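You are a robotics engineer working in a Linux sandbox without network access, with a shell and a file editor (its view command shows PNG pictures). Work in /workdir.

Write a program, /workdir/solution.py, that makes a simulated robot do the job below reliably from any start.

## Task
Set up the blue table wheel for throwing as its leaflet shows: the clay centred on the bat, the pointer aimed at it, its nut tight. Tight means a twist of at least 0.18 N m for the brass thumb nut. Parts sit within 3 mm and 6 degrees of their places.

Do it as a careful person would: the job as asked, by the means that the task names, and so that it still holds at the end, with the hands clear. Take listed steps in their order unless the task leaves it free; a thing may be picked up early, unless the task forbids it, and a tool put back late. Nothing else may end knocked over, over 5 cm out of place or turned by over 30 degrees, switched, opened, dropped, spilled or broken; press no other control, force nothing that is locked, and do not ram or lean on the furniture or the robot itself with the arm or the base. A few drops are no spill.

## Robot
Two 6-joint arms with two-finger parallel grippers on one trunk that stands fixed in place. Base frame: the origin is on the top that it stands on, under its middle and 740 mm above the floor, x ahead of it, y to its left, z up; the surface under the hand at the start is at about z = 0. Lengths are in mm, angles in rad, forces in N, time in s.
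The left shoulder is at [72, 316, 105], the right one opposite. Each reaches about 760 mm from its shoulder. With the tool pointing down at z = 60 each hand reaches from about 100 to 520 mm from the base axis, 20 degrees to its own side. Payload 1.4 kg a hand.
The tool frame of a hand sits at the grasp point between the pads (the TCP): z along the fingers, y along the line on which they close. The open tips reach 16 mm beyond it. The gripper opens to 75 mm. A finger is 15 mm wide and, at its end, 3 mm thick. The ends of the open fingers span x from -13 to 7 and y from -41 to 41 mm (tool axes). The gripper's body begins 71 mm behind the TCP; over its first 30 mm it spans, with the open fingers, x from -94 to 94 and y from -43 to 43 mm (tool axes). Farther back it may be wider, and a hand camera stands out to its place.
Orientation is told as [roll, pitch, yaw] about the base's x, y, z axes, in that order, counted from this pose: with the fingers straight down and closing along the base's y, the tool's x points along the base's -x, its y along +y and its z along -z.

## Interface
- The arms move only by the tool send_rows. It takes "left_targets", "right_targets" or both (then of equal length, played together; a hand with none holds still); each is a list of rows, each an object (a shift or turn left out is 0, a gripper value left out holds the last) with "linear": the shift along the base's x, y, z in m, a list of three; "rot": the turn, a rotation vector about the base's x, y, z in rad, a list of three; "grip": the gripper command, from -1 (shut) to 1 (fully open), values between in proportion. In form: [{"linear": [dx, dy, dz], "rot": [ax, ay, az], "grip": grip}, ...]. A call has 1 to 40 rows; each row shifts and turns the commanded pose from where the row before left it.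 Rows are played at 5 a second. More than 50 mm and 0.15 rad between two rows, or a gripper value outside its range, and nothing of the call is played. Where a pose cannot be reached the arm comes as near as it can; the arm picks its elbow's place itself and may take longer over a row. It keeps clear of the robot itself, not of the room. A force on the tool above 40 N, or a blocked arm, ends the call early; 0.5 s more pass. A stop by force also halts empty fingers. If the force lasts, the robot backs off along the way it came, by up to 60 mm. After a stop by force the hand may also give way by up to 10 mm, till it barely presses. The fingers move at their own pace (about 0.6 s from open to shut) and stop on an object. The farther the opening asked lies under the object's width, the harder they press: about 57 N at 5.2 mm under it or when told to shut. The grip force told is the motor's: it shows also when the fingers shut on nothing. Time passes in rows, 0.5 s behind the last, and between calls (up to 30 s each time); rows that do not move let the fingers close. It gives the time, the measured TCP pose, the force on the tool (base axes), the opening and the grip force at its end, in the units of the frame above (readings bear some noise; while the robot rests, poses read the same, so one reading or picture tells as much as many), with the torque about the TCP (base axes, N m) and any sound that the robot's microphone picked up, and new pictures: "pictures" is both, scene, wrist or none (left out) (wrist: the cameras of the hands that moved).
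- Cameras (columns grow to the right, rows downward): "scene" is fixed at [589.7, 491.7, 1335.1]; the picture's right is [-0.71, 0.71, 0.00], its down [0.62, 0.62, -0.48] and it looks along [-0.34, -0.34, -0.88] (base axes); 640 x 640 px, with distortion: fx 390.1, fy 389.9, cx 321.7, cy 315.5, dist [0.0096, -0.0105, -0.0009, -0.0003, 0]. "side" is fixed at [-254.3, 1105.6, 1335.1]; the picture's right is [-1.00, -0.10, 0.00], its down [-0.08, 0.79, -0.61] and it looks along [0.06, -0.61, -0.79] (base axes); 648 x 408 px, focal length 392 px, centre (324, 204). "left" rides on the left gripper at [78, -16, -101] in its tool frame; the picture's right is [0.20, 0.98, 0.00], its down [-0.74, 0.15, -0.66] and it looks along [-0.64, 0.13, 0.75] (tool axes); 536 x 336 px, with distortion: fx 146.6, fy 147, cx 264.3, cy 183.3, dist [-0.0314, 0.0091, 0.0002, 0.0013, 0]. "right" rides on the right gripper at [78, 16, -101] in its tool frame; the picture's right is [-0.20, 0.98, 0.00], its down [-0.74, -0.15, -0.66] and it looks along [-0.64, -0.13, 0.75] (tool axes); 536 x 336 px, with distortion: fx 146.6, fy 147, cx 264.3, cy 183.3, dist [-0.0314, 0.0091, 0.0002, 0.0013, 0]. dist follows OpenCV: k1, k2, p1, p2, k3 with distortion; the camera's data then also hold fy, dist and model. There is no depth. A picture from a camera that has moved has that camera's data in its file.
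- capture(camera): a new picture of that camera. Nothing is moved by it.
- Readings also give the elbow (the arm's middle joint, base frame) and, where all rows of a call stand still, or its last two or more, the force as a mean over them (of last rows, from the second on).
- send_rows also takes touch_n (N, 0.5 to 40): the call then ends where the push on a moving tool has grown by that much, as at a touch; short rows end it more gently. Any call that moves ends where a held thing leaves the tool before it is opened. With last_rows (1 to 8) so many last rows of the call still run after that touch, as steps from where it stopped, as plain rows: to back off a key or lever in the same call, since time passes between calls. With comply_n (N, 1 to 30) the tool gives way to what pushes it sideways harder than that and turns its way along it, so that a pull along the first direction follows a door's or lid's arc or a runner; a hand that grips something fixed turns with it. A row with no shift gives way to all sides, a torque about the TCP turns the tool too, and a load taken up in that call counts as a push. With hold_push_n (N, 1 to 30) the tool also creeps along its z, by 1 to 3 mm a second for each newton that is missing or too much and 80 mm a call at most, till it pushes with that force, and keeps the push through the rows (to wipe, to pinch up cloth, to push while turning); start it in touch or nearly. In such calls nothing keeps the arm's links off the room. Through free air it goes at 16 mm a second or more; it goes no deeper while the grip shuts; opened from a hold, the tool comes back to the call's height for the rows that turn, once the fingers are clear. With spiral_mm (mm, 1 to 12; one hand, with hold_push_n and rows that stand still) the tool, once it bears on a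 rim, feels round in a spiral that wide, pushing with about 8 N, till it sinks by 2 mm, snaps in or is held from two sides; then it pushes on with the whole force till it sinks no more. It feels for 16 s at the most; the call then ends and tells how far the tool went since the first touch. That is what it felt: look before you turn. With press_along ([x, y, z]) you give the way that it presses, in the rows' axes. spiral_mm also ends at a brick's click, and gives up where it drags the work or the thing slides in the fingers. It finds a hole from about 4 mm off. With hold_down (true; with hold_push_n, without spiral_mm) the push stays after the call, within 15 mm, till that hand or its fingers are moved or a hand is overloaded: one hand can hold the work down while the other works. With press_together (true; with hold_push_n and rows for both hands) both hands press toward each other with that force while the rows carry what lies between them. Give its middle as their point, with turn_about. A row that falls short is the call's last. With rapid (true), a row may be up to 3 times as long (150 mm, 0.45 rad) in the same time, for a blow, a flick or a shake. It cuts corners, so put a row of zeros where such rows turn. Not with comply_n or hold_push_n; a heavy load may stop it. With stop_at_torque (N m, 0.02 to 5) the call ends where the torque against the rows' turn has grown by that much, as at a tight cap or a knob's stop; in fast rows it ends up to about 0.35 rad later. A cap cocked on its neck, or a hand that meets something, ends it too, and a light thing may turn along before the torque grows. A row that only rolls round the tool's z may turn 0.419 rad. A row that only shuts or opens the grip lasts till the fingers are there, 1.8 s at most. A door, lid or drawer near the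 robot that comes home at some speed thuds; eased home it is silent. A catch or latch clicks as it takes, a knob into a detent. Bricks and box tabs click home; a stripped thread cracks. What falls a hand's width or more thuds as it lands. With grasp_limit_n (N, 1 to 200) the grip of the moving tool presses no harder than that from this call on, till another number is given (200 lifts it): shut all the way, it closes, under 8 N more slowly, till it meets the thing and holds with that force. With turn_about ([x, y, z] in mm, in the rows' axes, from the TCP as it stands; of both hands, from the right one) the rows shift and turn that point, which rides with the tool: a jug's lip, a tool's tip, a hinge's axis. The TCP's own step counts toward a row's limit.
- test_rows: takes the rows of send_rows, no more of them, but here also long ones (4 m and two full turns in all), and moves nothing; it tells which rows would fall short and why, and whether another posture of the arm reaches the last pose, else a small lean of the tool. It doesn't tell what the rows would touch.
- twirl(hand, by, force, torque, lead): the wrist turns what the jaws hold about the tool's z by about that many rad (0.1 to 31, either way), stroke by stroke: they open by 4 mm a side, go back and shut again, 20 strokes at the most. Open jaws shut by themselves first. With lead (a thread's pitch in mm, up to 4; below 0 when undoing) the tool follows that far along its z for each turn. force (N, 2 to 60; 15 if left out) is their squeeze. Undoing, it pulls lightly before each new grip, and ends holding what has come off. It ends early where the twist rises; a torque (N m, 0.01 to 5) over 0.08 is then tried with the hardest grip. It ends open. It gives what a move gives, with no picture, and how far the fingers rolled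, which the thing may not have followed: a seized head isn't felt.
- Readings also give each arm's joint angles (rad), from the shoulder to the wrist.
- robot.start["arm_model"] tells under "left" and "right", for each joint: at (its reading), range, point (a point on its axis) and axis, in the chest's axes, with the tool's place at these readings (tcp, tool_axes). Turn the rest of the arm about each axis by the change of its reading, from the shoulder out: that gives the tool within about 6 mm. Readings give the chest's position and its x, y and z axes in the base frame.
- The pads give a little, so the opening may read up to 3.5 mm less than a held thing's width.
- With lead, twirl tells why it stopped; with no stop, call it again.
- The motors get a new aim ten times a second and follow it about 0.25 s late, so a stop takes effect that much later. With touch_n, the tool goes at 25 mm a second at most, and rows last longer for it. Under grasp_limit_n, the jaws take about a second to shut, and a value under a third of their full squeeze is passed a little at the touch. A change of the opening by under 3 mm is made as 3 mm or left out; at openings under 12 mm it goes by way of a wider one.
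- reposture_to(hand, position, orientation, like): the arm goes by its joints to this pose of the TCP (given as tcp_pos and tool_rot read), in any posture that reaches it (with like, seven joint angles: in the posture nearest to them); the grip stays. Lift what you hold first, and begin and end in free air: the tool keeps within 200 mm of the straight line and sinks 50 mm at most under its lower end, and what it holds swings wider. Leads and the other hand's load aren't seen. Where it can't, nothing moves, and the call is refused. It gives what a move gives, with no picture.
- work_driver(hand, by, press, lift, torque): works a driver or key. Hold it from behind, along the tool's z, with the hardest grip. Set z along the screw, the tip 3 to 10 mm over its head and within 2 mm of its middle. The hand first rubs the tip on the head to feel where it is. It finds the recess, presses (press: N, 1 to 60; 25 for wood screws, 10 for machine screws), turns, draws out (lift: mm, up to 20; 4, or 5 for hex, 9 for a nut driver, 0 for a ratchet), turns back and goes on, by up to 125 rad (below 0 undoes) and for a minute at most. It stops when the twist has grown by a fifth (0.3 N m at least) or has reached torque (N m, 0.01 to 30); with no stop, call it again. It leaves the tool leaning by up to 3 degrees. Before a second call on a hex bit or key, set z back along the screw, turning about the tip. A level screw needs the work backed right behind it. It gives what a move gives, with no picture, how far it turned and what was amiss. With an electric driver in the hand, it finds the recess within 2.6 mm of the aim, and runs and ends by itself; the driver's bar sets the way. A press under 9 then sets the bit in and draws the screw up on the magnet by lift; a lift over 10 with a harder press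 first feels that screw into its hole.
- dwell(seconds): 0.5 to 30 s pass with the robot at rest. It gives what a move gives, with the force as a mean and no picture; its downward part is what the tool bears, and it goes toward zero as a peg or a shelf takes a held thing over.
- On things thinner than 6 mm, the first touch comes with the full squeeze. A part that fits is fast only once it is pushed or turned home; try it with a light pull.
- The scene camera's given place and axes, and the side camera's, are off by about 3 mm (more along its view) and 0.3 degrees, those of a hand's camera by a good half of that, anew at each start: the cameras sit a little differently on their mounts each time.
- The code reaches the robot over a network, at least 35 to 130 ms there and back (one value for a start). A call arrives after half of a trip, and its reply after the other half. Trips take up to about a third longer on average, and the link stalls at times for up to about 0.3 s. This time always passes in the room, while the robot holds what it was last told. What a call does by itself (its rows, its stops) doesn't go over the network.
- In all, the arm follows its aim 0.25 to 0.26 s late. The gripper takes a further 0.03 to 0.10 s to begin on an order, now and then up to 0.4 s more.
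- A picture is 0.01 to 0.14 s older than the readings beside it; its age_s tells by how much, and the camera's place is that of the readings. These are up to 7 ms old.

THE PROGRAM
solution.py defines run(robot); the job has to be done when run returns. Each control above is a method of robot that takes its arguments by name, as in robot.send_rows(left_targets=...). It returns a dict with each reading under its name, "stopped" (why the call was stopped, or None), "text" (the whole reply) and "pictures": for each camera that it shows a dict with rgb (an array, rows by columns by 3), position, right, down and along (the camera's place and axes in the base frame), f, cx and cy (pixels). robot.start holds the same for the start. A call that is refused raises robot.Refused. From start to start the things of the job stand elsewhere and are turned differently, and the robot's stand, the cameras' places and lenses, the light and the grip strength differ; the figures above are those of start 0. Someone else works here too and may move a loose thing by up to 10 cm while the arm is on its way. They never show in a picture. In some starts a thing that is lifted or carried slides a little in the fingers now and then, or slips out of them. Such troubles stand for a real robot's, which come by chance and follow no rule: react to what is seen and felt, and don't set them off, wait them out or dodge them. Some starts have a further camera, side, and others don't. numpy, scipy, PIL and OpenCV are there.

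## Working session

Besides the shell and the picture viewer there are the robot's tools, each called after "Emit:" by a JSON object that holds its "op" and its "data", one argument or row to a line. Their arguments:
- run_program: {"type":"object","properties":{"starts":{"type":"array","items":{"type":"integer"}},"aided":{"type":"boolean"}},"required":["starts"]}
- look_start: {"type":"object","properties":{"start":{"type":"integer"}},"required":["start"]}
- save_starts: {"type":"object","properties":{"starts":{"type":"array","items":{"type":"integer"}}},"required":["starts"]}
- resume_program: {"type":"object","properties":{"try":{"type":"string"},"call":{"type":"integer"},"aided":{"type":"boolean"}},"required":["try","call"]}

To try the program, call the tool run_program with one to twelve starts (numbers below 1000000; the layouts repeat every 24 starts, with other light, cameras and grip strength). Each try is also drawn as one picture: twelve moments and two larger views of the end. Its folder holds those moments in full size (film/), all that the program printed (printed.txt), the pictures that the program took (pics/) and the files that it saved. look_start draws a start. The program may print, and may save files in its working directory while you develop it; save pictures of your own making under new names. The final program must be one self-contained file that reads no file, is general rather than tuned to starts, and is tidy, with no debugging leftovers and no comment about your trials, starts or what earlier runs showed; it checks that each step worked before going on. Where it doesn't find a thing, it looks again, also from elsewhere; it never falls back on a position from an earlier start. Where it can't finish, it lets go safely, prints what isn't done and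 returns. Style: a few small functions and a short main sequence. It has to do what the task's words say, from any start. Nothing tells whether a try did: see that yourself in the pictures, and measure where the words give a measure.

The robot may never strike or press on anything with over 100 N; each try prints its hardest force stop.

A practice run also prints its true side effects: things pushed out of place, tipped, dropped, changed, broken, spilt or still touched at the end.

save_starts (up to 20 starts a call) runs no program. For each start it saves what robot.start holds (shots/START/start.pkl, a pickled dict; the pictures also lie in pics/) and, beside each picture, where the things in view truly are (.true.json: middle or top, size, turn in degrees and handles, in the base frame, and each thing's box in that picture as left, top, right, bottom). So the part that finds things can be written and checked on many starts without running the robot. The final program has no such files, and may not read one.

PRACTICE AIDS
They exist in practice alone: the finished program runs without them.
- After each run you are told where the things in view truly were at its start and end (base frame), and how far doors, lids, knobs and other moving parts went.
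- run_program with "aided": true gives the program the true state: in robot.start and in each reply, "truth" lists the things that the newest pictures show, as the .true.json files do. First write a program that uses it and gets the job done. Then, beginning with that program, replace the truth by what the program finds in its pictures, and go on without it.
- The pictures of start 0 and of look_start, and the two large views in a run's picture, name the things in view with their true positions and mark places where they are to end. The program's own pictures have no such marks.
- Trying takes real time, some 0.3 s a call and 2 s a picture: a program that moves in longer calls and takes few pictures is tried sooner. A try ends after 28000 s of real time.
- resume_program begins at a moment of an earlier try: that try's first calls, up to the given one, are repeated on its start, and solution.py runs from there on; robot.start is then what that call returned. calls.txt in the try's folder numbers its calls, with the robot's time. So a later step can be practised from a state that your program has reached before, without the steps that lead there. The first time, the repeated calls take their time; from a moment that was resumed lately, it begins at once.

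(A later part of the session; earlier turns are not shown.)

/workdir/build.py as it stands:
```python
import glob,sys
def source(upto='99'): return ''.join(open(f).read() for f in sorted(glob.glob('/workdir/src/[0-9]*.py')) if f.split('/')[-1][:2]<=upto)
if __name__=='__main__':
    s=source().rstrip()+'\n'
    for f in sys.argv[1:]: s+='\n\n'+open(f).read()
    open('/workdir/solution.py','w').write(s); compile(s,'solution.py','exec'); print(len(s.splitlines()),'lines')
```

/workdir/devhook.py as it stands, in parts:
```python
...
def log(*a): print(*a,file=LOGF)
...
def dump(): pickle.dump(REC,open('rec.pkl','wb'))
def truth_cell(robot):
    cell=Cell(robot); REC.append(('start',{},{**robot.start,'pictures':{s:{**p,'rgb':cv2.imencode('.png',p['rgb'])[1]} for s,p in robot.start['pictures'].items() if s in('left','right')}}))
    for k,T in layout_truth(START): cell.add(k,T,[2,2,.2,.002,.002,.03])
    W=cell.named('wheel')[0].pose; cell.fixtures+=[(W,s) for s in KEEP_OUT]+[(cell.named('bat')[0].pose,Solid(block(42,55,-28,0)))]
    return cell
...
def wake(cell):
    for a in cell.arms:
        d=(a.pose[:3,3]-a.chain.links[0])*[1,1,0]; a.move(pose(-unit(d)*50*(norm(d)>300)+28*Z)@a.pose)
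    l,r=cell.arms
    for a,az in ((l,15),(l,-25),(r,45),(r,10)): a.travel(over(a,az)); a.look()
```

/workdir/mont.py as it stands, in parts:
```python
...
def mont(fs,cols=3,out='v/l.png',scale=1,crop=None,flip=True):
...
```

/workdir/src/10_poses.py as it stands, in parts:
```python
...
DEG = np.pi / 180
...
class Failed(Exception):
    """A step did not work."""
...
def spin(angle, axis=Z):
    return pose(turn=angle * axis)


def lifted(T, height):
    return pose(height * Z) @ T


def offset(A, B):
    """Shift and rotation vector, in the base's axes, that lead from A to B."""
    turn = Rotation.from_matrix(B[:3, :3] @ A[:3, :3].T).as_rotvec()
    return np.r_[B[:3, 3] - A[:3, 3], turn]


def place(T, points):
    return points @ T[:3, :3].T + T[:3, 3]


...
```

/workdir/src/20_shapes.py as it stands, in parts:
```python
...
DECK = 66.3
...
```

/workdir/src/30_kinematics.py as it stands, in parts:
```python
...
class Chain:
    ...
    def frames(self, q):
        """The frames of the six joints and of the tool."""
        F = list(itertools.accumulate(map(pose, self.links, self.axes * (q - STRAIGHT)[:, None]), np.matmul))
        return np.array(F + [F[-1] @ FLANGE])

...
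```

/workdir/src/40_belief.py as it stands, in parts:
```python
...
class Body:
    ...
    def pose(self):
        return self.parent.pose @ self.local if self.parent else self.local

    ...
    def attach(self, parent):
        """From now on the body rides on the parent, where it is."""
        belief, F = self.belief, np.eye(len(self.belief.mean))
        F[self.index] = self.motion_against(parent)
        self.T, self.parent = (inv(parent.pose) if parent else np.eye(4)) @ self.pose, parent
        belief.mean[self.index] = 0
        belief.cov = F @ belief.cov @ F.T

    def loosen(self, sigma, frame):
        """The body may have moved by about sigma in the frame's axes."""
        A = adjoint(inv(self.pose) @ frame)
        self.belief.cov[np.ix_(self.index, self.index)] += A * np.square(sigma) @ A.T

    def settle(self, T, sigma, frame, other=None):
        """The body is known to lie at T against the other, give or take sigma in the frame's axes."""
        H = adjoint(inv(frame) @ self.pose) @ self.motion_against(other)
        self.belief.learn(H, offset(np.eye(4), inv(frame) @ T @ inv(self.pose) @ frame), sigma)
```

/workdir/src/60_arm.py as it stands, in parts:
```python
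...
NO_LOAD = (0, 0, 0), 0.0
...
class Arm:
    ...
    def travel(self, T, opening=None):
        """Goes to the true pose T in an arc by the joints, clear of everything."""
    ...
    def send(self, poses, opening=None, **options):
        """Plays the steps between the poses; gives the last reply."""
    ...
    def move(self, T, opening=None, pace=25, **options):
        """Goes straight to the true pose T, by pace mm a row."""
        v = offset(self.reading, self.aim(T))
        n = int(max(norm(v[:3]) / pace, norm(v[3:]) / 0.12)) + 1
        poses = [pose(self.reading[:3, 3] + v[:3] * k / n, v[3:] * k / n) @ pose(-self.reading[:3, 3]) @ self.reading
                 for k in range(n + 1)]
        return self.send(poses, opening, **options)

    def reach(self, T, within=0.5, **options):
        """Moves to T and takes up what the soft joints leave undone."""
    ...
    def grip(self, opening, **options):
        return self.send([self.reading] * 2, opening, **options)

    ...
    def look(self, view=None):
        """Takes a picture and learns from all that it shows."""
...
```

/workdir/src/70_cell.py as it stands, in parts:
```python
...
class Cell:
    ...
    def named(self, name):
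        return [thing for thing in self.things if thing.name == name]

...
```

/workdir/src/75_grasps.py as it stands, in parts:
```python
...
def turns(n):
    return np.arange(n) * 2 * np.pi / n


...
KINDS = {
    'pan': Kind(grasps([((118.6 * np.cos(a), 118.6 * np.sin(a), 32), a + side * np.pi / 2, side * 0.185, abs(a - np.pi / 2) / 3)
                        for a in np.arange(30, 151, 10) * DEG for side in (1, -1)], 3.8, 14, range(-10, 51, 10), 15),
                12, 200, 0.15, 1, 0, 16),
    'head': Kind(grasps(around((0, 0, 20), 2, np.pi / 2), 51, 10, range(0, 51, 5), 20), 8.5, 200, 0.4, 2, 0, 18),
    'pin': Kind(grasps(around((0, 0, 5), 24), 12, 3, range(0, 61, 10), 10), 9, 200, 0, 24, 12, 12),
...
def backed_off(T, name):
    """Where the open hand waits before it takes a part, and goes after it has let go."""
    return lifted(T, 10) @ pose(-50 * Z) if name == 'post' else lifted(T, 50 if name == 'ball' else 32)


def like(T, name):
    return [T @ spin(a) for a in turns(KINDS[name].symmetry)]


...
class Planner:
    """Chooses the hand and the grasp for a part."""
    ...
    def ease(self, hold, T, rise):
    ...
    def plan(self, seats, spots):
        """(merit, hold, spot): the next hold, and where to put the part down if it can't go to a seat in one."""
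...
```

```bash
cd /workdir && cat > src/80_handling.py <<'E'
# ------------------------------------------------------------------- handling

SEEN = 0.3
SLIDE = [1.5, 0.1, 1.5, 0.005, 0.04, 0.005]


def between(A, B, share):
    v = offset(A, B) * share
    return pose(A[:3, 3] + v[:3], v[3:]) @ pose(-A[:3, 3]) @ A


def lookout(arm, azimuth):
    """The tool high over the top, with its camera looking down."""
    return arm.chain.frames(np.array([arm.chain.sign * azimuth * DEG, 0, 1.25, 1.5, np.pi / 2, 0]))[6]


def park(arm):
    T = lookout(arm, -25 * arm.chain.sign)
    if norm(offset(arm.pose, T)[:3]) > 30:
        arm.travel(T)


def take(hold, part):
    """Picks the part up and draws it clear of where it lay."""
    arm, kind = hold.arm, KINDS[part.name]
    park(arm.other)
    arm.travel(backed_off(part.pose @ hold.askew, part.name), hold.opening)
    for share in (1, 0.55):
        if arm.look().get(part, 0) < SEEN / 2:
            raise Failed(f'the {part.name} is not where it was')
        T = part.pose @ hold.askew
        arm.reach(between(T, backed_off(T, part.name), share), 1.0)
    arm.look()
    arm.reach(part.pose @ hold.askew, pace=6, touch_n=10)
    arm.look()
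    arm.grip(0, grasp_limit_n=kind.force)
    if abs(arm.opening - hold.grasp.width) > 6:
        raise Failed(f'the fingers missed the {part.name}')
    part.attach(arm)
    part.loosen([0.3, 2, 0.3, 0.1, 0.02, 0.05], arm.pose)
    part.settle(arm.pose @ inv(hold.grasp.tool), [9, 0.3, 9, 0.015, 1, 0.015], arm.pose, arm)
    arm.payload = place(part.local, part.shape.middle), kind.mass
    arm.move(lifted(arm.pose, kind.draw + 8), pace=6)
    arm.move(lifted(arm.pose, 15))
    part.loosen([0.5, 0.3, 0.5, 0.02, 0.03, 0.01], arm.pose)
    if arm.look().get(part, 0) < SEEN / 2:
        raise Failed(f'the {part.name} is not in the hand')


def let_go(hold, part, base):
    arm = hold.arm
    part.attach(base)
    part.loosen([0.5, 0.5, 1, 0.03, 0.03, 0.02], part.pose)
    arm.payload = NO_LOAD
    arm.grip(hold.opening)
    arm.move(backed_off(arm.pose, part.name), pace=10)


def lower(hold, part, base, seat, sink):
    """Brings the part over its seat and lowers it till it touches; gives how high it is left."""
    arm = hold.arm

    def over(height):
        return lifted((base.pose if base else np.eye(4)) @ seat, height)

    arm.travel(over(sink + 18) @ inv(part.local))
    part.loosen(SLIDE, arm.pose)
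    for height in (18, 8, 3):
        arm.look()
        arm.reach(over(sink + height) @ inv(part.local))
    arm.look()
    arm.move(over(-4) @ inv(part.local), pace=2, touch_n=5)
    return offset(over(0), part.pose)[2]


def insert(hold, part, base, seat):
    arm = hold.arm
    left = lower(hold, part, base, seat, KINDS[part.name].sink)
    log('   left', left)
    arm.look()
    if left > 2:
        arm.send([arm.reading] * 4, hold_push_n=10, spiral_mm=4, press_along=[0, 0, -1])
        arm.look()
    log('   SEAT', offset(base.pose @ seat, part.pose) * [1, 1, 1, 57, 57, 57])
    let_go(hold, part, base)
    arm.look()
    log('   FREE', offset(base.pose @ seat, part.pose) * [1, 1, 1, 57, 57, 57])


def set_down(hold, part, spot):
    lower(hold, part, None, spot, 0)
    let_go(hold, part, None)
    part.settle(spot, [9, 9, 0.2, 0.003, 0.003, 1], spot)


def install(cell, part, base, seat):
    """Takes a part to its seat on the base, if need be by way of a free spot."""
    W = cell.named('wheel')[0].pose
    spots = [pose(place(W, np.array([x, y, 0])), a * Z) @ pose(-part.shape.middle * [1, 1, 0])
             for x, y in ((0, 220), (-100, -235), (-40, -215)) for a in turns(24)[:24 // KINDS[part.name].symmetry]]
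    for _ in range(3):
        planner = Planner(cell, part)
        merit, hold, spot = planner.plan(like(base.pose @ seat, part.name), spots)
        if hold is None:
            raise Failed(f'neither hand can take the {part.name} to its place')
        log('PLAN', part.name, hold.arm.side, round(merit, 2), spot is not None)
        take(hold, part)
        if spot is None:
            seat = max(like(seat, part.name), key=lambda T: planner.ease(hold, base.pose @ T @ hold.grasp.tool, planner.kind.sink))
            return insert(hold, part, base, seat)
        set_down(hold, part, max(like(spot, part.name), key=lambda T: planner.ease(hold, T @ hold.grasp.tool, 0)))


E
cat > x2.py <<'E'
def go(robot):
    cell=truth_cell(robot); wake(cell); one=lambda n: cell.named(n)[0]; wheel=one('wheel')
    pans=sorted(cell.named('pan'),key=lambda b:b.pose[1,3])
    install(cell,pans[0],wheel,lifted(spin(np.pi/2),DECK))
    install(cell,pans[1],wheel,lifted(spin(-np.pi/2),DECK))
    install(cell,one('head'),wheel,pose(94.3*Z))
    for a in cell.arms: park(a)
E
python build.py devhook.py x2.py
```

```text
992 lines
```

Emit:
{"op": "run_program", "data": {
  "starts": [1]
}}

```text
start 1: the program crashed; ended at 0 s after 0 calls; force stops 0; side effects: none; picture: runs/011_start1/film.png
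truly, at the start (base frame, mm): splash pan half middle [375.0, 437.0, 20.0], turned -1.0 degrees; splash pan half middle [373.0, 587.0, 20.0], turned -4.0 degrees; aluminium head middle [315.0, -14.0, 10.0], turned -92.0 degrees; small red bat middle [491.0, -3.0, 33.0], turned -92.0 degrees; stiff clay ball middle [221.0, -149.0, 22.0], turned -119.0 degrees; bat pin middle [362.0, -183.0, 29.0], turned -75.0 degrees; bat pin middle [405.0, -171.0, 29.0], turned -75.0 degrees; gauge post middle [453.0, -158.0, 72.0], turned -75.0 degrees; gauge pointer middle [538.0, 434.0, 8.0], turned -89.0 degrees; brass thumb nut middle [630.0, -73.0, 7.0], turned -105.0 degrees; table wheel middle [380.0, 230.0, 56.0], turned -90.0 degrees; banded barrel middle [360.0, -360.0, 37.0], turned -90.0 degrees; blue bar die middle [416.0, -270.0, 5.0], turned -90.0 degrees; red strap die middle [338.0, -270.0, 5.0], turned -90.0 degrees; clay slug middle [475.0, -355.0, 24.0], turned -90.0 degrees; white piston middle [495.0, -270.0, 19.0], turned -90.0 degrees
truly, at the end (base frame, mm): splash pan half middle [375.0, 437.0, 20.0], turned -1.0 degrees; splash pan half middle [373.0, 587.0, 20.0], turned -4.0 degrees; aluminium head middle [315.0, -14.0, 10.0], turned -92.0 degrees; small red bat middle [491.0, -3.0, 33.0], turned -92.0 degrees; stiff clay ball middle [221.0, -149.0, 22.0], turned -119.0 degrees; bat pin middle [362.0, -183.0, 29.0], turned -75.0 degrees; bat pin middle [405.0, -171.0, 29.0], turned -75.0 degrees; gauge post middle [453.0, -158.0, 72.0], turned -75.0 degrees; gauge pointer middle [538.0, 434.0, 8.0], turned -89.0 degrees; brass thumb nut middle [630.0, -73.0, 7.0], turned -105.0 degrees; table wheel middle [380.0, 230.0, 56.0], turned -90.0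 degrees; banded barrel middle [360.0, -360.0, 37.0], turned -90.0 degrees; blue bar die middle [416.0, -270.0, 5.0], turned -90.0 degrees; red strap die middle [338.0, -270.0, 5.0], turned -90.0 degrees; clay slug middle [475.0, -355.0, 24.0], turned -90.0 degrees; white piston middle [495.0, -270.0, 19.0], turned -90.0 degrees
Traceback (most recent call last):
KeyError: 'run'
```

```bash
cd /workdir && cat >> devhook.py <<'E'
def run(robot):
    try: go(robot)
    except Failed as e: log('FAILED',e); print('FAILED',e)
    finally: dump()
E
python build.py devhook.py x2.py
```

```text
996 lines
```

Emit:
{"op": "run_program", "data": {
  "starts": [1]
}}

```text
start 1: the program ran to its end; ended at 176 s after 124 calls; force stops 0; side effects: none; picture: runs/012_start1/film.png
truly, at the start (base frame, mm): splash pan half middle [375.0, 437.0, 20.0], turned -1.0 degrees; splash pan half middle [373.0, 587.0, 20.0], turned -4.0 degrees; aluminium head middle [315.0, -14.0, 10.0], turned -92.0 degrees; small red bat middle [491.0, -3.0, 33.0], turned -92.0 degrees; stiff clay ball middle [221.0, -149.0, 22.0], turned -119.0 degrees; bat pin middle [362.0, -183.0, 29.0], turned -75.0 degrees; bat pin middle [405.0, -171.0, 29.0], turned -75.0 degrees; gauge post middle [453.0, -158.0, 72.0], turned -75.0 degrees; gauge pointer middle [538.0, 434.0, 8.0], turned -89.0 degrees; brass thumb nut middle [630.0, -73.0, 7.0], turned -105.0 degrees; table wheel middle [380.0, 230.0, 56.0], turned -90.0 degrees; banded barrel middle [360.0, -360.0, 37.0], turned -90.0 degrees; blue bar die middle [416.0, -270.0, 5.0], turned -90.0 degrees; red strap die middle [338.0, -270.0, 5.0], turned -90.0 degrees; clay slug middle [475.0, -355.0, 24.0], turned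 -90.0 degrees; white piston middle [495.0, -270.0, 19.0], turned -90.0 degrees
truly, at the end (base frame, mm): splash pan half middle [319.0, 230.0, 86.0], turned 90.0 degrees; splash pan half middle [441.0, 230.0, 86.0], turned -90.0 degrees; aluminium head middle [380.0, 230.0, 104.0], turned -90.0 degrees; small red bat middle [491.0, -3.0, 33.0], turned -92.0 degrees; stiff clay ball middle [221.0, -149.0, 22.0], turned -119.0 degrees; gauge post middle [453.0, -158.0, 72.0], turned -75.0 degrees; gauge pointer middle [538.0, 434.0, 8.0], turned -89.0 degrees; brass thumb nut middle [630.0, -73.0, 7.0], turned -105.0 degrees; banded barrel middle [360.0, -360.0, 37.0], turned -90.0 degrees; die ring middle [265.0, -360.0, 7.0], turned -90.0 degrees; clay slug middle [475.0, -355.0, 24.0], turned -90.0 degrees; red strap die middle [338.0, -270.0, 5.0], turned -90.0 degrees; yellow coil die middle [260.0, -270.0, 5.0], turned -90.0 degrees; table wheel middle [380.0, 230.0, 56.0], turned -90.0 degrees; blue bar die middle [416.0, -270.0, 5.0], turned -90.0 degrees; white piston middle [495.0, -270.0, 19.0], turned -90.0 degrees
```

```bash
cd /workdir && cut -c1-260 runs/012_start1/log.txt
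```

```text
1 t1.2 l n3  at [348.9 296.6 156.1] want [-50.    0.5  28. ] lag [ 0.5 -0.7 -0.6] F [ 2.3 -0.1  1.6] M [-0.01, -0.01, -0.01] w 75.0 0.0  
2 t2.4 r n3  at [ 351.2 -297.9  157.6] want [-50.   -0.4  28. ] lag [ 2.2  0.1 -1.5] F [ 1.7 -0.5  0.6] M [0.02, -0.01, 0.04] w 75.0 0.0  
3 t4.6 l n8  at [335.  373.7 263.9] want [-13.7  76.6 107.9] lag [ 0.1  0.  -0.4] F [-0.2 -0.2 -0.9] M [0.03, -0.02, 0.01] w 75.0 0.0  
   look4 l [ 1.  -0.6 -2.1 -0.6  0.6  1.8] whee:0.41([ 1.9 -1.   0.1]0.9) pan:0.67([-2.5  0.2 -0. ]1.6) pan:0.72([ 0.4  0.7 -0. ]1.1)
5 t8.4 l n11  at [317.  179.5 262.4] want [ -18.2 -193.5    1.2] lag [-1.  -0.2 -1.9] F [0.8 0.1 1.6] M [0.01, 0.03, 0.01] w 75.0 0.1  
   look6 l [ 0.2  1.1  2.3 -0.3 -0.3  0.5] whee:0.82([0.5 0.4 0.1]0.1) pan:0.56 pan:0.45 head:0.90([-0.7  0.6 -0. ]1.0)
7 t12.7 r n13  at [258.8 -99.1 264.5] want [-89.7 199.1 106.7] lag [-2.5 -0.4  0.2] F [ 0.1 -0.5 -0.7] M [0.01, 0.02, 0.02] w 75.0 0.1  
   look8 r [ 1.3 -4.   1.4 -1.8 -1.  -0.4] head:0.92([ 0.8 -0.2  0. ]0.2) ball:0.93 pin:0.76([-0.7  0.5 -0. ]0.0)
9 t16.2 r n10  at [ 340.5 -249.6  265.4] want [  83.5 -147.1   -2.3] lag [0.2 1.  1.1] F [-0.1  0.8  0. ] M [0.04, -0.01, 0.01] w 75.0 0.1  
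   look10 r [-1.6  2.8  0.6 -0.3  0.1 -0. ] head:0.96 pin:0.76 pin:0.72 post:0.78([ 0.9 -0.3  0. ]1.5)
PLAN pan left 0.96 False
11 t20.0 r n10  at [ 318.6 -420.   265.1] want [ -19.2 -177.    -2.4] lag [0.7 0.4 0.8] F [0.6 0.5 0.8] M [-0.01, -0.01, 0.02] w 75.0 0.0  
12 t24.4 l n19  at [373.2 493.5  69.5] want [  55.1  316.7 -194.9] lag [-0.2 -1.1  2.7] F [-1.2 -1.4 -1. ] M [-0.01, 0.02, 0.03] w 27.4 0.2  
   look13 l [-2.2  1.2  3.3 -0.6 -0.9  0.1] whee:0.37 pan:0.82 pan:0.72 poin:0.65([-0.6 -1.6 -0. ]0.5)
14 t26.1 l n1  at [373.5 496.3  67. ] want [ 2.2  0.7 -6. ] lag [0.3 0.8 0.2] F [-0.3 -1.1  0.9] M [0.0, -0.01, 0.03] w 27.4 0.0  
   look15 l [ 0.1  0.6  0.4  0.  -0.1  0. ] whee:0.38 pan:0.83 pan:0.67 poin:0.67
16 t27.9 l n1  at [373.7 496.9  52.7] want [ -0.4  -1.4 -14.9] lag [0.5 1.5 0.4] F [-0.8  0.2  0.2] M [-0.02, 0.02, -0.05] w 27.4 0.0  
17 t28.9 l n1  at [371.9 495.1  50.4] want [-0.5 -1.5 -0.4] lag [-1.4 -0.3 -1.9] F [2.6 1.2 0.5] M [0.01, -0.02, -0.01] w 27.4 0.0  
18 t29.7 l n1  at [374.1 496.   52.4] want [1.4 0.3 2. ] lag [0.8 0.6 0. ] F [-1.1 -1.6 -0.5] M [-0.04, -0.03, -0.03] w 27.4 0.0  
   look19 l [-0.7  1.1 -0.4  0.1  0.1  0.1] whee:0.43 pan:0.86 pan:0.74 poin:0.74
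20 t32.0 l n3 {'touch_n': 10} at [372.9 494.6  36.5] want [ -0.2  -1.8 -17.3] lag [-0.4 -0.9  1.8] F [-0.4 -0.3  0.7] M [-0.01, 0.03, -0.01] w 27.4 0.0  
21 t32.8 l n1 {'touch_n': 10} at [372.7 495.7  34. ] want [ 0.4  0.9 -1.8] lag [-0.6  0.2 -0.7] F [ 0.4  0.5 -0.3] M [-0.03, -0.02, 0.01] w 27.4 0.0  
22 t33.6 l n1 {'touch_n': 10} at [374.1 495.6  34.4] want [ 0.6 -0.2  0.7] lag [ 0.8  0.1 -0.3] F [-0.8 -0.2 -0.3] M [0.02, -0.03, -0.05] w 27.4 0.0  
23 t34.4 l n1 {'touch_n': 10} at [374.2 496.2  34.9] want [-0.8 -0.1  0.3] lag [0.9 0.8 0.2] F [ 0.9  0.4 -0.4] M [0.03, 0.02, 0.0] w 27.4 0.1  
   look24 l [ 0.4 -0.3  0.3 -0.1 -0.  -0.1] whee:0.49 pan:0.89 pan:0.73 poin:0.70
25 t36.3 l n1 {'grasp_limit_n': 200} at [374.4 495.7  35. ] want [0. 0. 0.] lag [-0.1 -0.1 -0.2] F [-0.1 -0.6  0.1] M [0.02, -0.02, 0.0] w 4.9 51.2  
26 t37.3 l n2  at [374.8 495.9  39.6] want [-0.3 -0.1  7.5] lag [ 0.4  0.2 -3.4] F [-0.4  0.  -3.1] M [0.05, -0.03, 0.01] w 4.9 51.1  
27 t38.1 l n1  at [374.6 495.2  55.1] want [ 0.2  0.1 14.9] lag [-0.3 -0.7  0.5] F [-1.5 -1.  -3. ] M [0.05, 0.01, -0.01] w 4.9 50.8  
   look28 l [-0.3 -0.2 -0.3 -0.1  0.1 -0. ] whee:0.29 pan*:0.37([-1.5 -1.6 -2. ]2.2) pan:0.77
29 t48.2 l n34  at [259.2 227.9 138.3] want [-118.7 -268.7   78.5] lag [-4.  -0.5  1.7] F [ 1.3  0.  -0.9] M [0.0, 0.08, -0.02] w 4.9 51.0  
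   look30 l [-1.3  2.5 -1.   0.1 -0.6  0.2] whee:0.88 pan*:0.43([-0.6 -0.2  1.2]0.4) pan:0.70
31 t50.0 l n1  at [263.2 227.  137.3] want [ 5.4 -3.4  1.5] lag [ 0.1 -0.3 -0.9] F [-0.6  0.9 -1.8] M [-0.05, 0.06, -0.02] w 4.9 50.7  
32 t50.8 l n1  at [264.1 227.2 138.2] want [-0.1  0.3  0.9] lag [ 1.  -0.1  0. ] F [ 0.1  0.6 -1.5] M [-0.02, 0.02, 0.01] w 4.9 51.2  
33 t51.6 l n1  at [263.1 227.1 138. ] want [-1.   0.1 -0. ] lag [ 0.  -0.2 -0.2] F [ 0.7  0.  -1.9] M [-0.05, 0.06, 0.04] w 4.9 51.3  
   look34 l [-0.3 -0.2 -0.1 -0.1 -0.   0. ] whee:0.85 pan*:0.43 pan:0.74
35 t53.3 l n1  at [260.8 228.4 128.3] want [ 0.1  0.4 -9.8] lag [-2.2  1.3  0.1] F [ 0.2 -0.6 -0.5] M [0.0, 0.12, 0.02] w 4.9 51.4  
36 t54.1 l n1  at [262.7 227.6 127.7] want [ 2.2 -1.2 -0.1] lag [-0.3  0.3 -0.5] F [-1.9  0.9 -2. ] M [-0.01, 0.08, -0.03] w 4.9 51.2  
37 t54.9 l n1  at [264.7 227.4 128.5] want [ 0.3 -0.3  0.5] lag [1.7 0.1 0.3] F [ 0.1 -0.8 -1.4] M [0.05, 0.08, 0.0] w 4.9 51.3  
38 t55.6 l n1  at [264.  226.6 128.7] want [-1.7 -0.1 -0.3] lag [ 0.9 -0.7  0.5] F [ 0.1  0.7 -1.2] M [-0.05, 0.06, 0.0] w 4.9 50.9  
   look39 l [-0.1  0.3 -0.   0.  -0.   0.1] whee:0.84 pan*:0.44 pan:0.64
40 t57.6 l n1  at [261.7 226.5 123.6] want [-0.9  0.4 -5.4] lag [-1.3 -0.6  0.3] F [-0.4  0.8 -1. ] M [-0.03, 0.08, -0.03] w 4.9 51.2  
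41 t58.4 l n1  at [262.  227.2 123.2] want [ 1.3  0.6 -0.3] lag [-1.   0.1 -0.1] F [-0.9  0.5 -1.7] M [0.01, 0.11, 0.03] w 4.9 51.3  
42 t59.2 l n1  at [263.1 227.9 122.8] want [ 1.  -0.1  0.1] lag [ 0.1  0.7 -0.5] F [-2.2  1.4 -1.5] M [0.0, 0.08, 0.01] w 4.9 50.7  
43 t60.1 l n1  at [264.  227.3 123.8] want [-0.1 -0.6  0.5] lag [1.  0.  0.5] F [-0.7 -0.7 -2.1] M [0.01, 0.1, 0.02] w 4.9 51.0  
   look44 l [-0.3 -0.5 -0.1  0.   0.  -0.2] whee:0.80 pan*:0.44 pan:0.81
45 t62.7 l n12 {'touch_n': 5} at [264.6 227.8 118.1] want [ -0.9   0.5 -23.5] lag [ 1.7  0.4 17.8] F [ 0.6 -1.   0.4] M [0.11, -0.01, 0.0] w 5.0 50.8 stopped in row 5 (left hand): the force on the tool changed by as much as was asked; the commanded pose now li
   left 15.623831770977077
   look46 l [-0.  -0.   0.1  0.  -0.   0. ] whee:0.81 pan*:0.41 pan:0.78
47 t67.6 l n3 {'hold_push_n': 10, 'spiral_mm': 4, 'press_along': [0, 0, -1]} at [266.4 227.5 107. ] want [0. 0. 0.] lag [  1.4   0.  -11.7] F [-2.4  1.   1.1] M [-0.18, -0.13, -0.04] w 5.0 51.1 stopped in row 3 (left hand): it sank and bears again, or is held 
   look48 l [-0.4  0.5 -0.3  0.   0.1  0.2] whee:0.79 pan*:0.46 pan:0.58
   SEAT [ 6.13  0.3  14.89 -3.02 -5.9   0.63]
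49 t69.5 l n1  at [265.7 227.5 106.5] want [0. 0. 0.] lag [-0.1 -0.4  0.2] F [1.2 0.6 0.1] M [0.01, 0.03, -0.01] w 28.0 0.0  
50 t70.9 l n4  at [266.3 228.  139. ] want [ 0.3 -0.3 32.1] lag [0.5 0.5 0.4] F [-2.1 -0.2 -1.6] M [0.0, -0.04, -0.01] w 28.0 0.2  
   look51 l [ 0.  -0.7 -0.3 -0.1 -0.   0. ] whee:0.81 pan:0.48([-0.8 -0.2 -0.6]1.6) pan:0.44
   FREE [ 5.37  0.12 14.32 -4.18 -4.81  0.46]
PLAN pan left 0.67 False
52 t78.3 l n28  at [281.  608.5  67. ] want [ 21.1 384.3 -69.5] lag [-1.3 -1.  -0.9] F [-0.9 -2.3 -0.3] M [0.03, -0.02, 0.02] w 28.0 0.0  
   look53 l [ 1.6 -1.4  0.3 -0.1 -0.2 -0.2] pan:0.47 poin:0.41
54 t80.1 l n1  at [282.9 610.4  67.8] want [-0.3  2.3  0.3] lag [0.7 1.  0.1] F [-1.2 -1.5  0.1] M [0.01, 0.02, 0.05] w 28.0 0.1  
55 t80.9 l n1  at [282.6 609.9  68. ] want [-0.7 -1.  -0.1] lag [0.4 0.5 0.3] F [-0.3 -1.7 -0.2] M [0.04, -0.01, 0.02] w 28.0 0.1  
   look56 l [ 0.7 -0.5 -0.2 -0.  -0.1 -0.1] pan:0.57 poin:0.44
57 t82.8 l n1  at [281.3 608.7  53.8] want [ -1.3  -0.1 -14.3] lag [-0.7 -0.7  0.4] F [-0.7 -0.1  1.2] M [-0.02, 0.0, 0.03] w 28.0 0.0  
58 t83.6 l n1  at [280.8 609.3  52.6] want [ 0.7  0.7 -0.4] lag [-1.2 -0.1 -0.8] F [1.1 0.7 0.8] M [0.0, 0.03, -0.01] w 28.0 0.0  
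59 t84.4 l n1  at [282.  609.   52.9] want [1.3 0.1 0.8] lag [-0.1 -0.4 -0.5] F [ 0.1 -0.9 -1.1] M [0.0, 0.05, 0.01] w 28.0 0.0  
   look60 l [-0.   0.5 -0.7 -0.   0.   0. ] pan:0.76 poin:0.51
61 t86.7 l n3 {'touch_n': 10} at [282.7 610.5  37.9] want [  0.1  -0.2 -16.3] lag [0.7 1.2 2.1] F [-1.2  0.3  1.4] M [-0.01, 0.0, -0.01] w 28.0 0.1  
62 t87.4 l n1 {'touch_n': 10} at [282.5 609.9  35.3] want [-0.7 -1.2 -2.1] lag [ 0.5  0.6 -0.5] F [-0.1  0.6  1. ] M [0.0, 0.01, -0.01] w 28.0 0.0  
63 t88.2 l n1 {'touch_n': 10} at [281.9 609.3  34.8] want [-0.4 -0.6  0.5] lag [-0.2 -0.  -1. ] F [ 0.3 -0.6 -0.2] M [0.02, -0.01, 0.01] w 28.0 0.1  
64 t89.0 l n1 {'touch_n': 10} at [282.3 609.6  35.5] want [0.2 0.  1. ] lag [ 0.2  0.2 -0.3] F [-1.2  0.4  0.2] M [0.0, 0.03, 0.0] w 28.0 0.1  
   look65 l [ 0.3  0.7 -0.1  0.  -0.1  0.1] pan:0.79 poin:0.54
66 t90.9 l n1 {'grasp_limit_n': 200} at [282.6 609.7  35.3] want [0. 0. 0.] lag [ 0.1 -0.5  0. ] F [1.1 2.2 0.4] M [0.07, 0.03, -0.01] w 3.6 50.5  
67 t91.9 l n2  at [281.2 607.9  41.4] want [-0.5 -0.2  7.3] lag [-1.3 -1.8 -1.8] F [-0.1 -0.7 -2. ] M [0.04, 0.07, -0.03] w 3.6 50.1  
68 t92.7 l n1  at [280.6 608.   55.3] want [ 0.   0.1 14.8] lag [-0.5  0.2 -1.1] F [-0.4  0.  -3. ] M [0.05, 0.1, 0.0] w 3.6 51.2  
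   look69 l [ 0.8  0.1  0.5 -0.  -0.2  0. ] pan*:0.58([-8.9  0.1  2.3]4.2) poin:0.90
70 t103.5 l n30  at [461.1 326.8 137.7] want [ 181.3 -281.7   79.4] lag [3.3 4.4 1.9] F [-0.8 -0.7 -1.1] M [0.12, -0.03, -0.01] w 3.6 51.1  
   look71 l [-0.5  3.2  0.7  0.3 -0.1  0.6] whee:0.42 pan:0.47([ 0.4  0.1 -0.5]0.2) pan*:0.81([-0.4  0.1 -2.2]1.2) poin:0.78([ 0.8 -0.2 -0.1]0.1)
72 t105.4 l n1  at [456.8 321.6 131.5] want [-3.4 -8.8 -5.4] lag [-0.9  0.5 -1.9] F [ 3.9  0.6 -0.4] M [0.1, 0.03, 0.04] w 3.6 51.0  
73 t106.2 l n1  at [457.8 320.8 133.5] want [ 0.9 -0.4  2. ] lag [ 0.2 -0.4  0.1] F [-1.3  0.1 -3.2] M [0.12, -0.03, 0.02] w 3.6 51.2  
   look74 l [-0.2  0.4 -0.7  0.1  0.1  0. ] whee:0.47 pan:0.34 pan*:0.84 poin:0.81
75 t108.0 l n1  at [458.2 319.  123.5] want [-0.3 -0.1 -9.7] lag [ 0.5 -2.   0.1] F [1.8 1.7 0.2] M [0.04, 0.01, 0.04] w 3.6 51.4  
76 t108.8 l n1  at [458.  321.2 123.3] want [-0.5  2.  -0.2] lag [ 0.3  0.3 -0. ] F [ 2.4  0.4 -0.3] M [0.06, 0.01, 0.02] w 3.6 50.5  
   look77 l [ 0.4 -0.6 -0.  -0.1 -0.1 -0. ] whee:0.42 pan:0.43 pan*:0.86 poin:0.67
78 t110.6 l n1  at [456.3 320.  119.2] want [-0.9  0.4 -5. ] lag [-1.3 -0.9  1. ] F [-1.4  0.  -2.1] M [0.07, -0.03, 0.01] w 3.6 51.2  
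79 t111.4 l n1  at [457.1 320.8 119.3] want [ 1.4  0.9 -1. ] lag [-0.6 -0.1  1.1] F [-0.2 -0.6 -1.4] M [0.12, 0.0, 0.0] w 3.6 51.1  
80 t112.2 l n1  at [458.1 321.4 117.6] want [ 0.6  0.2 -1.1] lag [ 0.4  0.4 -0.6] F [-2.6 -1.  -2.8] M [0.11, 0.0, -0.01] w 3.6 50.4  
81 t113.0 l n1  at [457.7 321.3 117.6] want [-0.4 -0.4  0.6] lag [ 0.   0.3 -0.6] F [-0.5 -0.1 -0.4] M [0.09, 0.0, 0.02] w 3.6 50.4  
   look82 l [ 0.4 -1.1 -0.1 -0.1 -0.  -0.1] whee:0.55 pan:0.27 pan*:0.84 poin:0.80
83 t116.9 l n12 {'touch_n': 5} at [456.1 320.3  99.9] want [ -0.9   0.7 -22.4] lag [-1.3 -0.5  4.6] F [-3.3 -0.3 -1.6] M [0.06, -0.06, -0.04] w 3.6 51.2 stopped in row 12 (left hand): the force on the tool changed by as much as was asked; the commanded pose no
   left 1.7739268323212087
   look84 l [-0.2  0.7 -0.6  0.1  0.1  0.1] whee:0.37 pan:0.23 pan*:0.87 poin:0.82
   SEAT [-1.64 -0.07  1.36 -0.34  0.32  0.16]
85 t118.9 l n1  at [456.1 321.3  98.9] want [0. 0. 0.] lag [ 0.6 -0.2 -0.2] F [ 0.7 -0.3  0.8] M [0.01, 0.01, 0.01] w 27.7 0.1  
86 t120.3 l n4  at [456.1 321.8 131.6] want [ 0.6 -0.  32.2] lag [0.  0.5 0.6] F [-2.5 -0.5 -0.3] M [0.0, -0.03, -0.01] w 27.7 0.1  
   look87 l [ 1.1 -0.2  0.5 -0.  -0.3  0. ] whee:0.50 pan:0.26 pan:0.83([-0.1 -0.1 -1.7]0.7) poin:0.82
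   FREE [-1.73 -0.12 -0.39 -0.31 -0.21  0.55]
PLAN head left 0.78 False
88 t128.5 l n28  at [314.7 -10.5  58.2] want [-145.7 -329.6  -73.6] lag [ 0.9 -0.4 -1.2] F [-1.9  2.1 -0.1] M [0.05, 0.02, 0.02] w 67.8 0.1  
   look89 l [ 0.8  0.8 -0.6  0.2 -0.   0.1] head:0.19 bat:0.27([-1.7 -0.5 -0. ]0.1) pin:0.29
90 t130.3 l n1  at [315.6 -10.1  58.7] want [-0.  -0.1  2.2] lag [ 0.5  0.2 -0.8] F [-0.3 -0.1 -0.8] M [-0.01, -0.04, 0.03] w 67.8 0.1  
   look91 l [-0.   0.3 -0.3  0.1 -0.  -0. ] head:0.18 bat:0.24 ball:0.42 pin:0.42
92 t132.1 l n1  at [315.3  -9.4  46.1] want [ -0.8   0.2 -14.1] lag [0.1 0.9 1. ] F [ 0.4 -0.5  2. ] M [0.0, -0.02, 0.04] w 67.8 0.1  
93 t132.9 l n1  at [314.7  -9.9  45.1] want [-0.2 -0.8 -1. ] lag [-0.3  0.3  0. ] F [-0.8  1.7  1.3] M [0.03, 0.0, 0.04] w 67.8 0.0  
   look94 l [ 0.1 -0.   0.3  0.  -0.  -0. ] head:0.16 bat:0.29 pin:0.29
95 t135.2 l n3 {'touch_n': 10} at [315.  -12.6  28.4] want [  0.    0.  -17.8] lag [-0.1 -2.3  1. ] F [-0.2 -1.4  1.7] M [0.03, 0.04, 0.0] w 67.6 0.0  
96 t136.0 l n1 {'touch_n': 10} at [316.1 -11.9  27.7] want [ 0.1  2.4 -1. ] lag [ 1.  -1.6  0.3] F [-0.2  0.5  0.3] M [0.05, 0.02, 0.03] w 67.6 0.1  
97 t136.8 l n1 {'touch_n': 10} at [315.6 -11.6  28.2] want [-1.   1.6 -0.3] lag [ 0.5 -1.4  0.7] F [-0.2  0.7 -0.2] M [-0.03, -0.02, -0.02] w 67.8 0.1  
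98 t137.6 l n1 {'touch_n': 10} at [315.9 -11.4  27.2] want [-0.5  1.4 -0.7] lag [ 0.8 -1.1 -0.2] F [ 1.2 -2.4  2.1] M [0.03, 0.14, 0.03] w 67.6 0.1  
   look99 l [-0.4  0.4 -0.5  0.1  0.1 -0. ] head:0.16 bat:0.21 pin:0.39
100 t140.1 l n1 {'grasp_limit_n': 200} at [317.  -13.2  27.5] want [0. 0. 0.] lag [ 1.5 -2.2  0.7] F [-0.3 -0.4  4. ] M [-0.13, -0.14, -0.01] w 50.7 50.1  
101 t141.2 l n2  at [316.6 -11.1  34.4] want [-0.8  1.   6.4] lag [-0.3  2.1 -1.1] F [ 2.1 -1.5  0.3] M [-0.01, -0.11, -0.01] w 48.4 49.7  
102 t142.0 l n1  at [310.2  -3.5  43.8] want [ 0.1 -0.1 14.8] lag [-6.4  7.8 -5.4] F [ 0.2  0.2 -5.5] M [-0.03, -0.05, -0.04] w 47.7 45.2  
   look103 l [-0.   0.5  0.1 -0.  -0.  -0. ] head*:0.66([-4.8 -1.3  1.7]9.7) bat:0.16 ball:0.11 pin:0.26
104 t149.5 l n20  at [379.7 229.6 162.8] want [ 75.5 230.9 115.9] lag [-1.6 -1.2  3.8] F [ 0.4 -0.8 -3.3] M [-0.01, 0.05, 0.06] w 47.6 44.8  
   look105 l [-0.  -0.4 -1.3 -0.2  0.2  0. ] whee:0.80 pan:0.56 pan:0.65 head*:0.80 bat:0.89
106 t151.3 l n1  at [380.3 230.  158.1] want [ 1.1  2.2 -2.4] lag [-0.5 -1.3 -1.1] F [ 0.6  0.3 -3.1] M [-0.04, 0.0, -0.03] w 47.6 45.2  
107 t152.1 l n1  at [381.2 231.  158.4] want [0.5 1.3 1. ] lag [ 0.4 -0.4 -0.6] F [ 1.2  0.3 -3.4] M [-0.03, 0.02, -0.02] w 47.6 45.1  
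108 t152.9 l n1  at [381.1 231.  158.4] want [-0.4  0.4  0.6] lag [ 0.3 -0.4 -0.6] F [ 1.5 -0.2 -4.1] M [0.01, 0.0, 0.0] w 47.6 45.4  
109 t153.7 l n1  at [381.3 231.7 159.8] want [-0.3  0.4  0.6] lag [0.5 0.3 0.8] F [ 2.4 -1.3 -3. ] M [0.02, 0.02, 0.01] w 47.6 45.1  
   look110 l [-0.2  0.3 -0.6 -0.   0.1  0.1] whee:0.84 pan:0.45 pan:0.69 head*:0.82 bat:0.65
111 t155.5 l n1  at [380.3 232.1 149.5] want [-0.3 -0.4 -9.9] lag [-0.5  0.6  0.3] F [ 1.5 -0.7 -3. ] M [-0.01, 0.02, -0.01] w 47.6 45.6  
112 t156.3 l n1  at [380.8 231.8 148.9] want [ 0.5 -0.6 -0.4] lag [ 0.   0.3 -0.2] F [ 1.3 -0.5 -3. ] M [0.02, 0.04, -0.04] w 47.6 45.2  
   look113 l [ 0.   0.3 -0.4  0.   0.   0. ] whee:0.75 pan:0.47 pan:0.56 head*:0.83 bat:0.59
114 t158.1 l n1  at [380.8 231.6 145. ] want [-0.2 -0.2 -4.4] lag [0.1 0.1 0.7] F [ 1.4 -0.4 -4. ] M [0.03, 0.05, -0.02] w 47.6 45.5  
115 t158.8 l n1  at [380.9 232.2 143.6] want [-0.1 -0.1 -0.8] lag [ 0.2  0.7 -0.6] F [ 0.5  0.2 -2.5] M [0.0, 0.02, -0.01] w 47.6 44.9  
116 t159.6 l n1  at [380.8 231.5 143.4] want [-0.2 -0.7  0.6] lag [ 0.1 -0.  -0.8] F [ 0.6 -0.6 -3.8] M [0.01, 0.03, 0.0] w 47.6 44.4  
117 t160.4 l n1  at [381.4 230.9 144.4] want [-0.1  0.   0.8] lag [ 0.6 -0.6  0.1] F [-1.4  1.1 -4.9] M [0.07, -0.04, 0.01] w 47.6 45.2  
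   look118 l [0.  0.2 0.  0.  0.  0.1] whee:0.68 pan:0.46 pan:0.50 head*:0.82 bat:0.50
119 t164.9 l n13 {'touch_n': 5} at [379.9 231.5 123.2] want [ -0.9   0.6 -25.2] lag [-0.9  0.   3.7] F [-0.8 -0.2 -1.2] M [0.0, -0.01, 0.02] w 47.6 44.4 stopped in row 13 (left hand): the force on the tool changed by as much as was asked; the commanded pose no
   left -0.05325892901581142
   look120 l [-0.1  0.   0.1  0.  -0.   0. ] whee:0.52 pan:0.45 pan:0.58 head*:0.84 bat:0.57
   SEAT [-0.85 -0.01  0.05 -0.03  0.02  0.4 ]
121 t166.9 l n1  at [379.2 231.7 122.4] want [0. 0. 0.] lag [0.  0.1 0. ] F [-0.9  0.1 -0.1] M [0.0, 0.02, -0.02] w 67.6 0.1  
122 t168.3 l n4  at [380.3 232.3 154.9] want [ 0.3 -0.2 32.1] lag [1.  0.6 0.4] F [-1.1  0.  -1.1] M [0.0, -0.01, 0.0] w 67.6 0.0  
   look123 l [ 0.7 -0.3  0.5 -0.1 -0.2 -0.1] whee:0.68 pan:0.46 pan:0.78 head:0.89([-0.   0.2 -0.7]0.3) bat:0.71
   FREE [-0.85  0.23 -0.67 -0.29  0.09  0.39]
124 t175.8 l n29  at [317.8 420.5 264. ] want [-65.5 188.9 109.3] lag [ 0.3  0.7 -0.4] F [1.3 0.  0.8] M [0.01, -0.04, -0.04] w 67.6 0.0  
```

```bash
cd /workdir && cat > ovm.py <<'E'
import sys; from mont import *
r=glob.glob(f'runs/{sys.argv[1]}*')[0] if '/' not in sys.argv[1] else sys.argv[1]
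ks=sys.argv[2:]; mont([f'{r}/ov/{int(k):03d}.jpg' for k in ks],2 if len(ks)>1 else 1,scale=.92 if len(ks)>1 else 1.6)
E
python ovm.py 012 24 28 44 51 99 103
```

```text
(no output)
```

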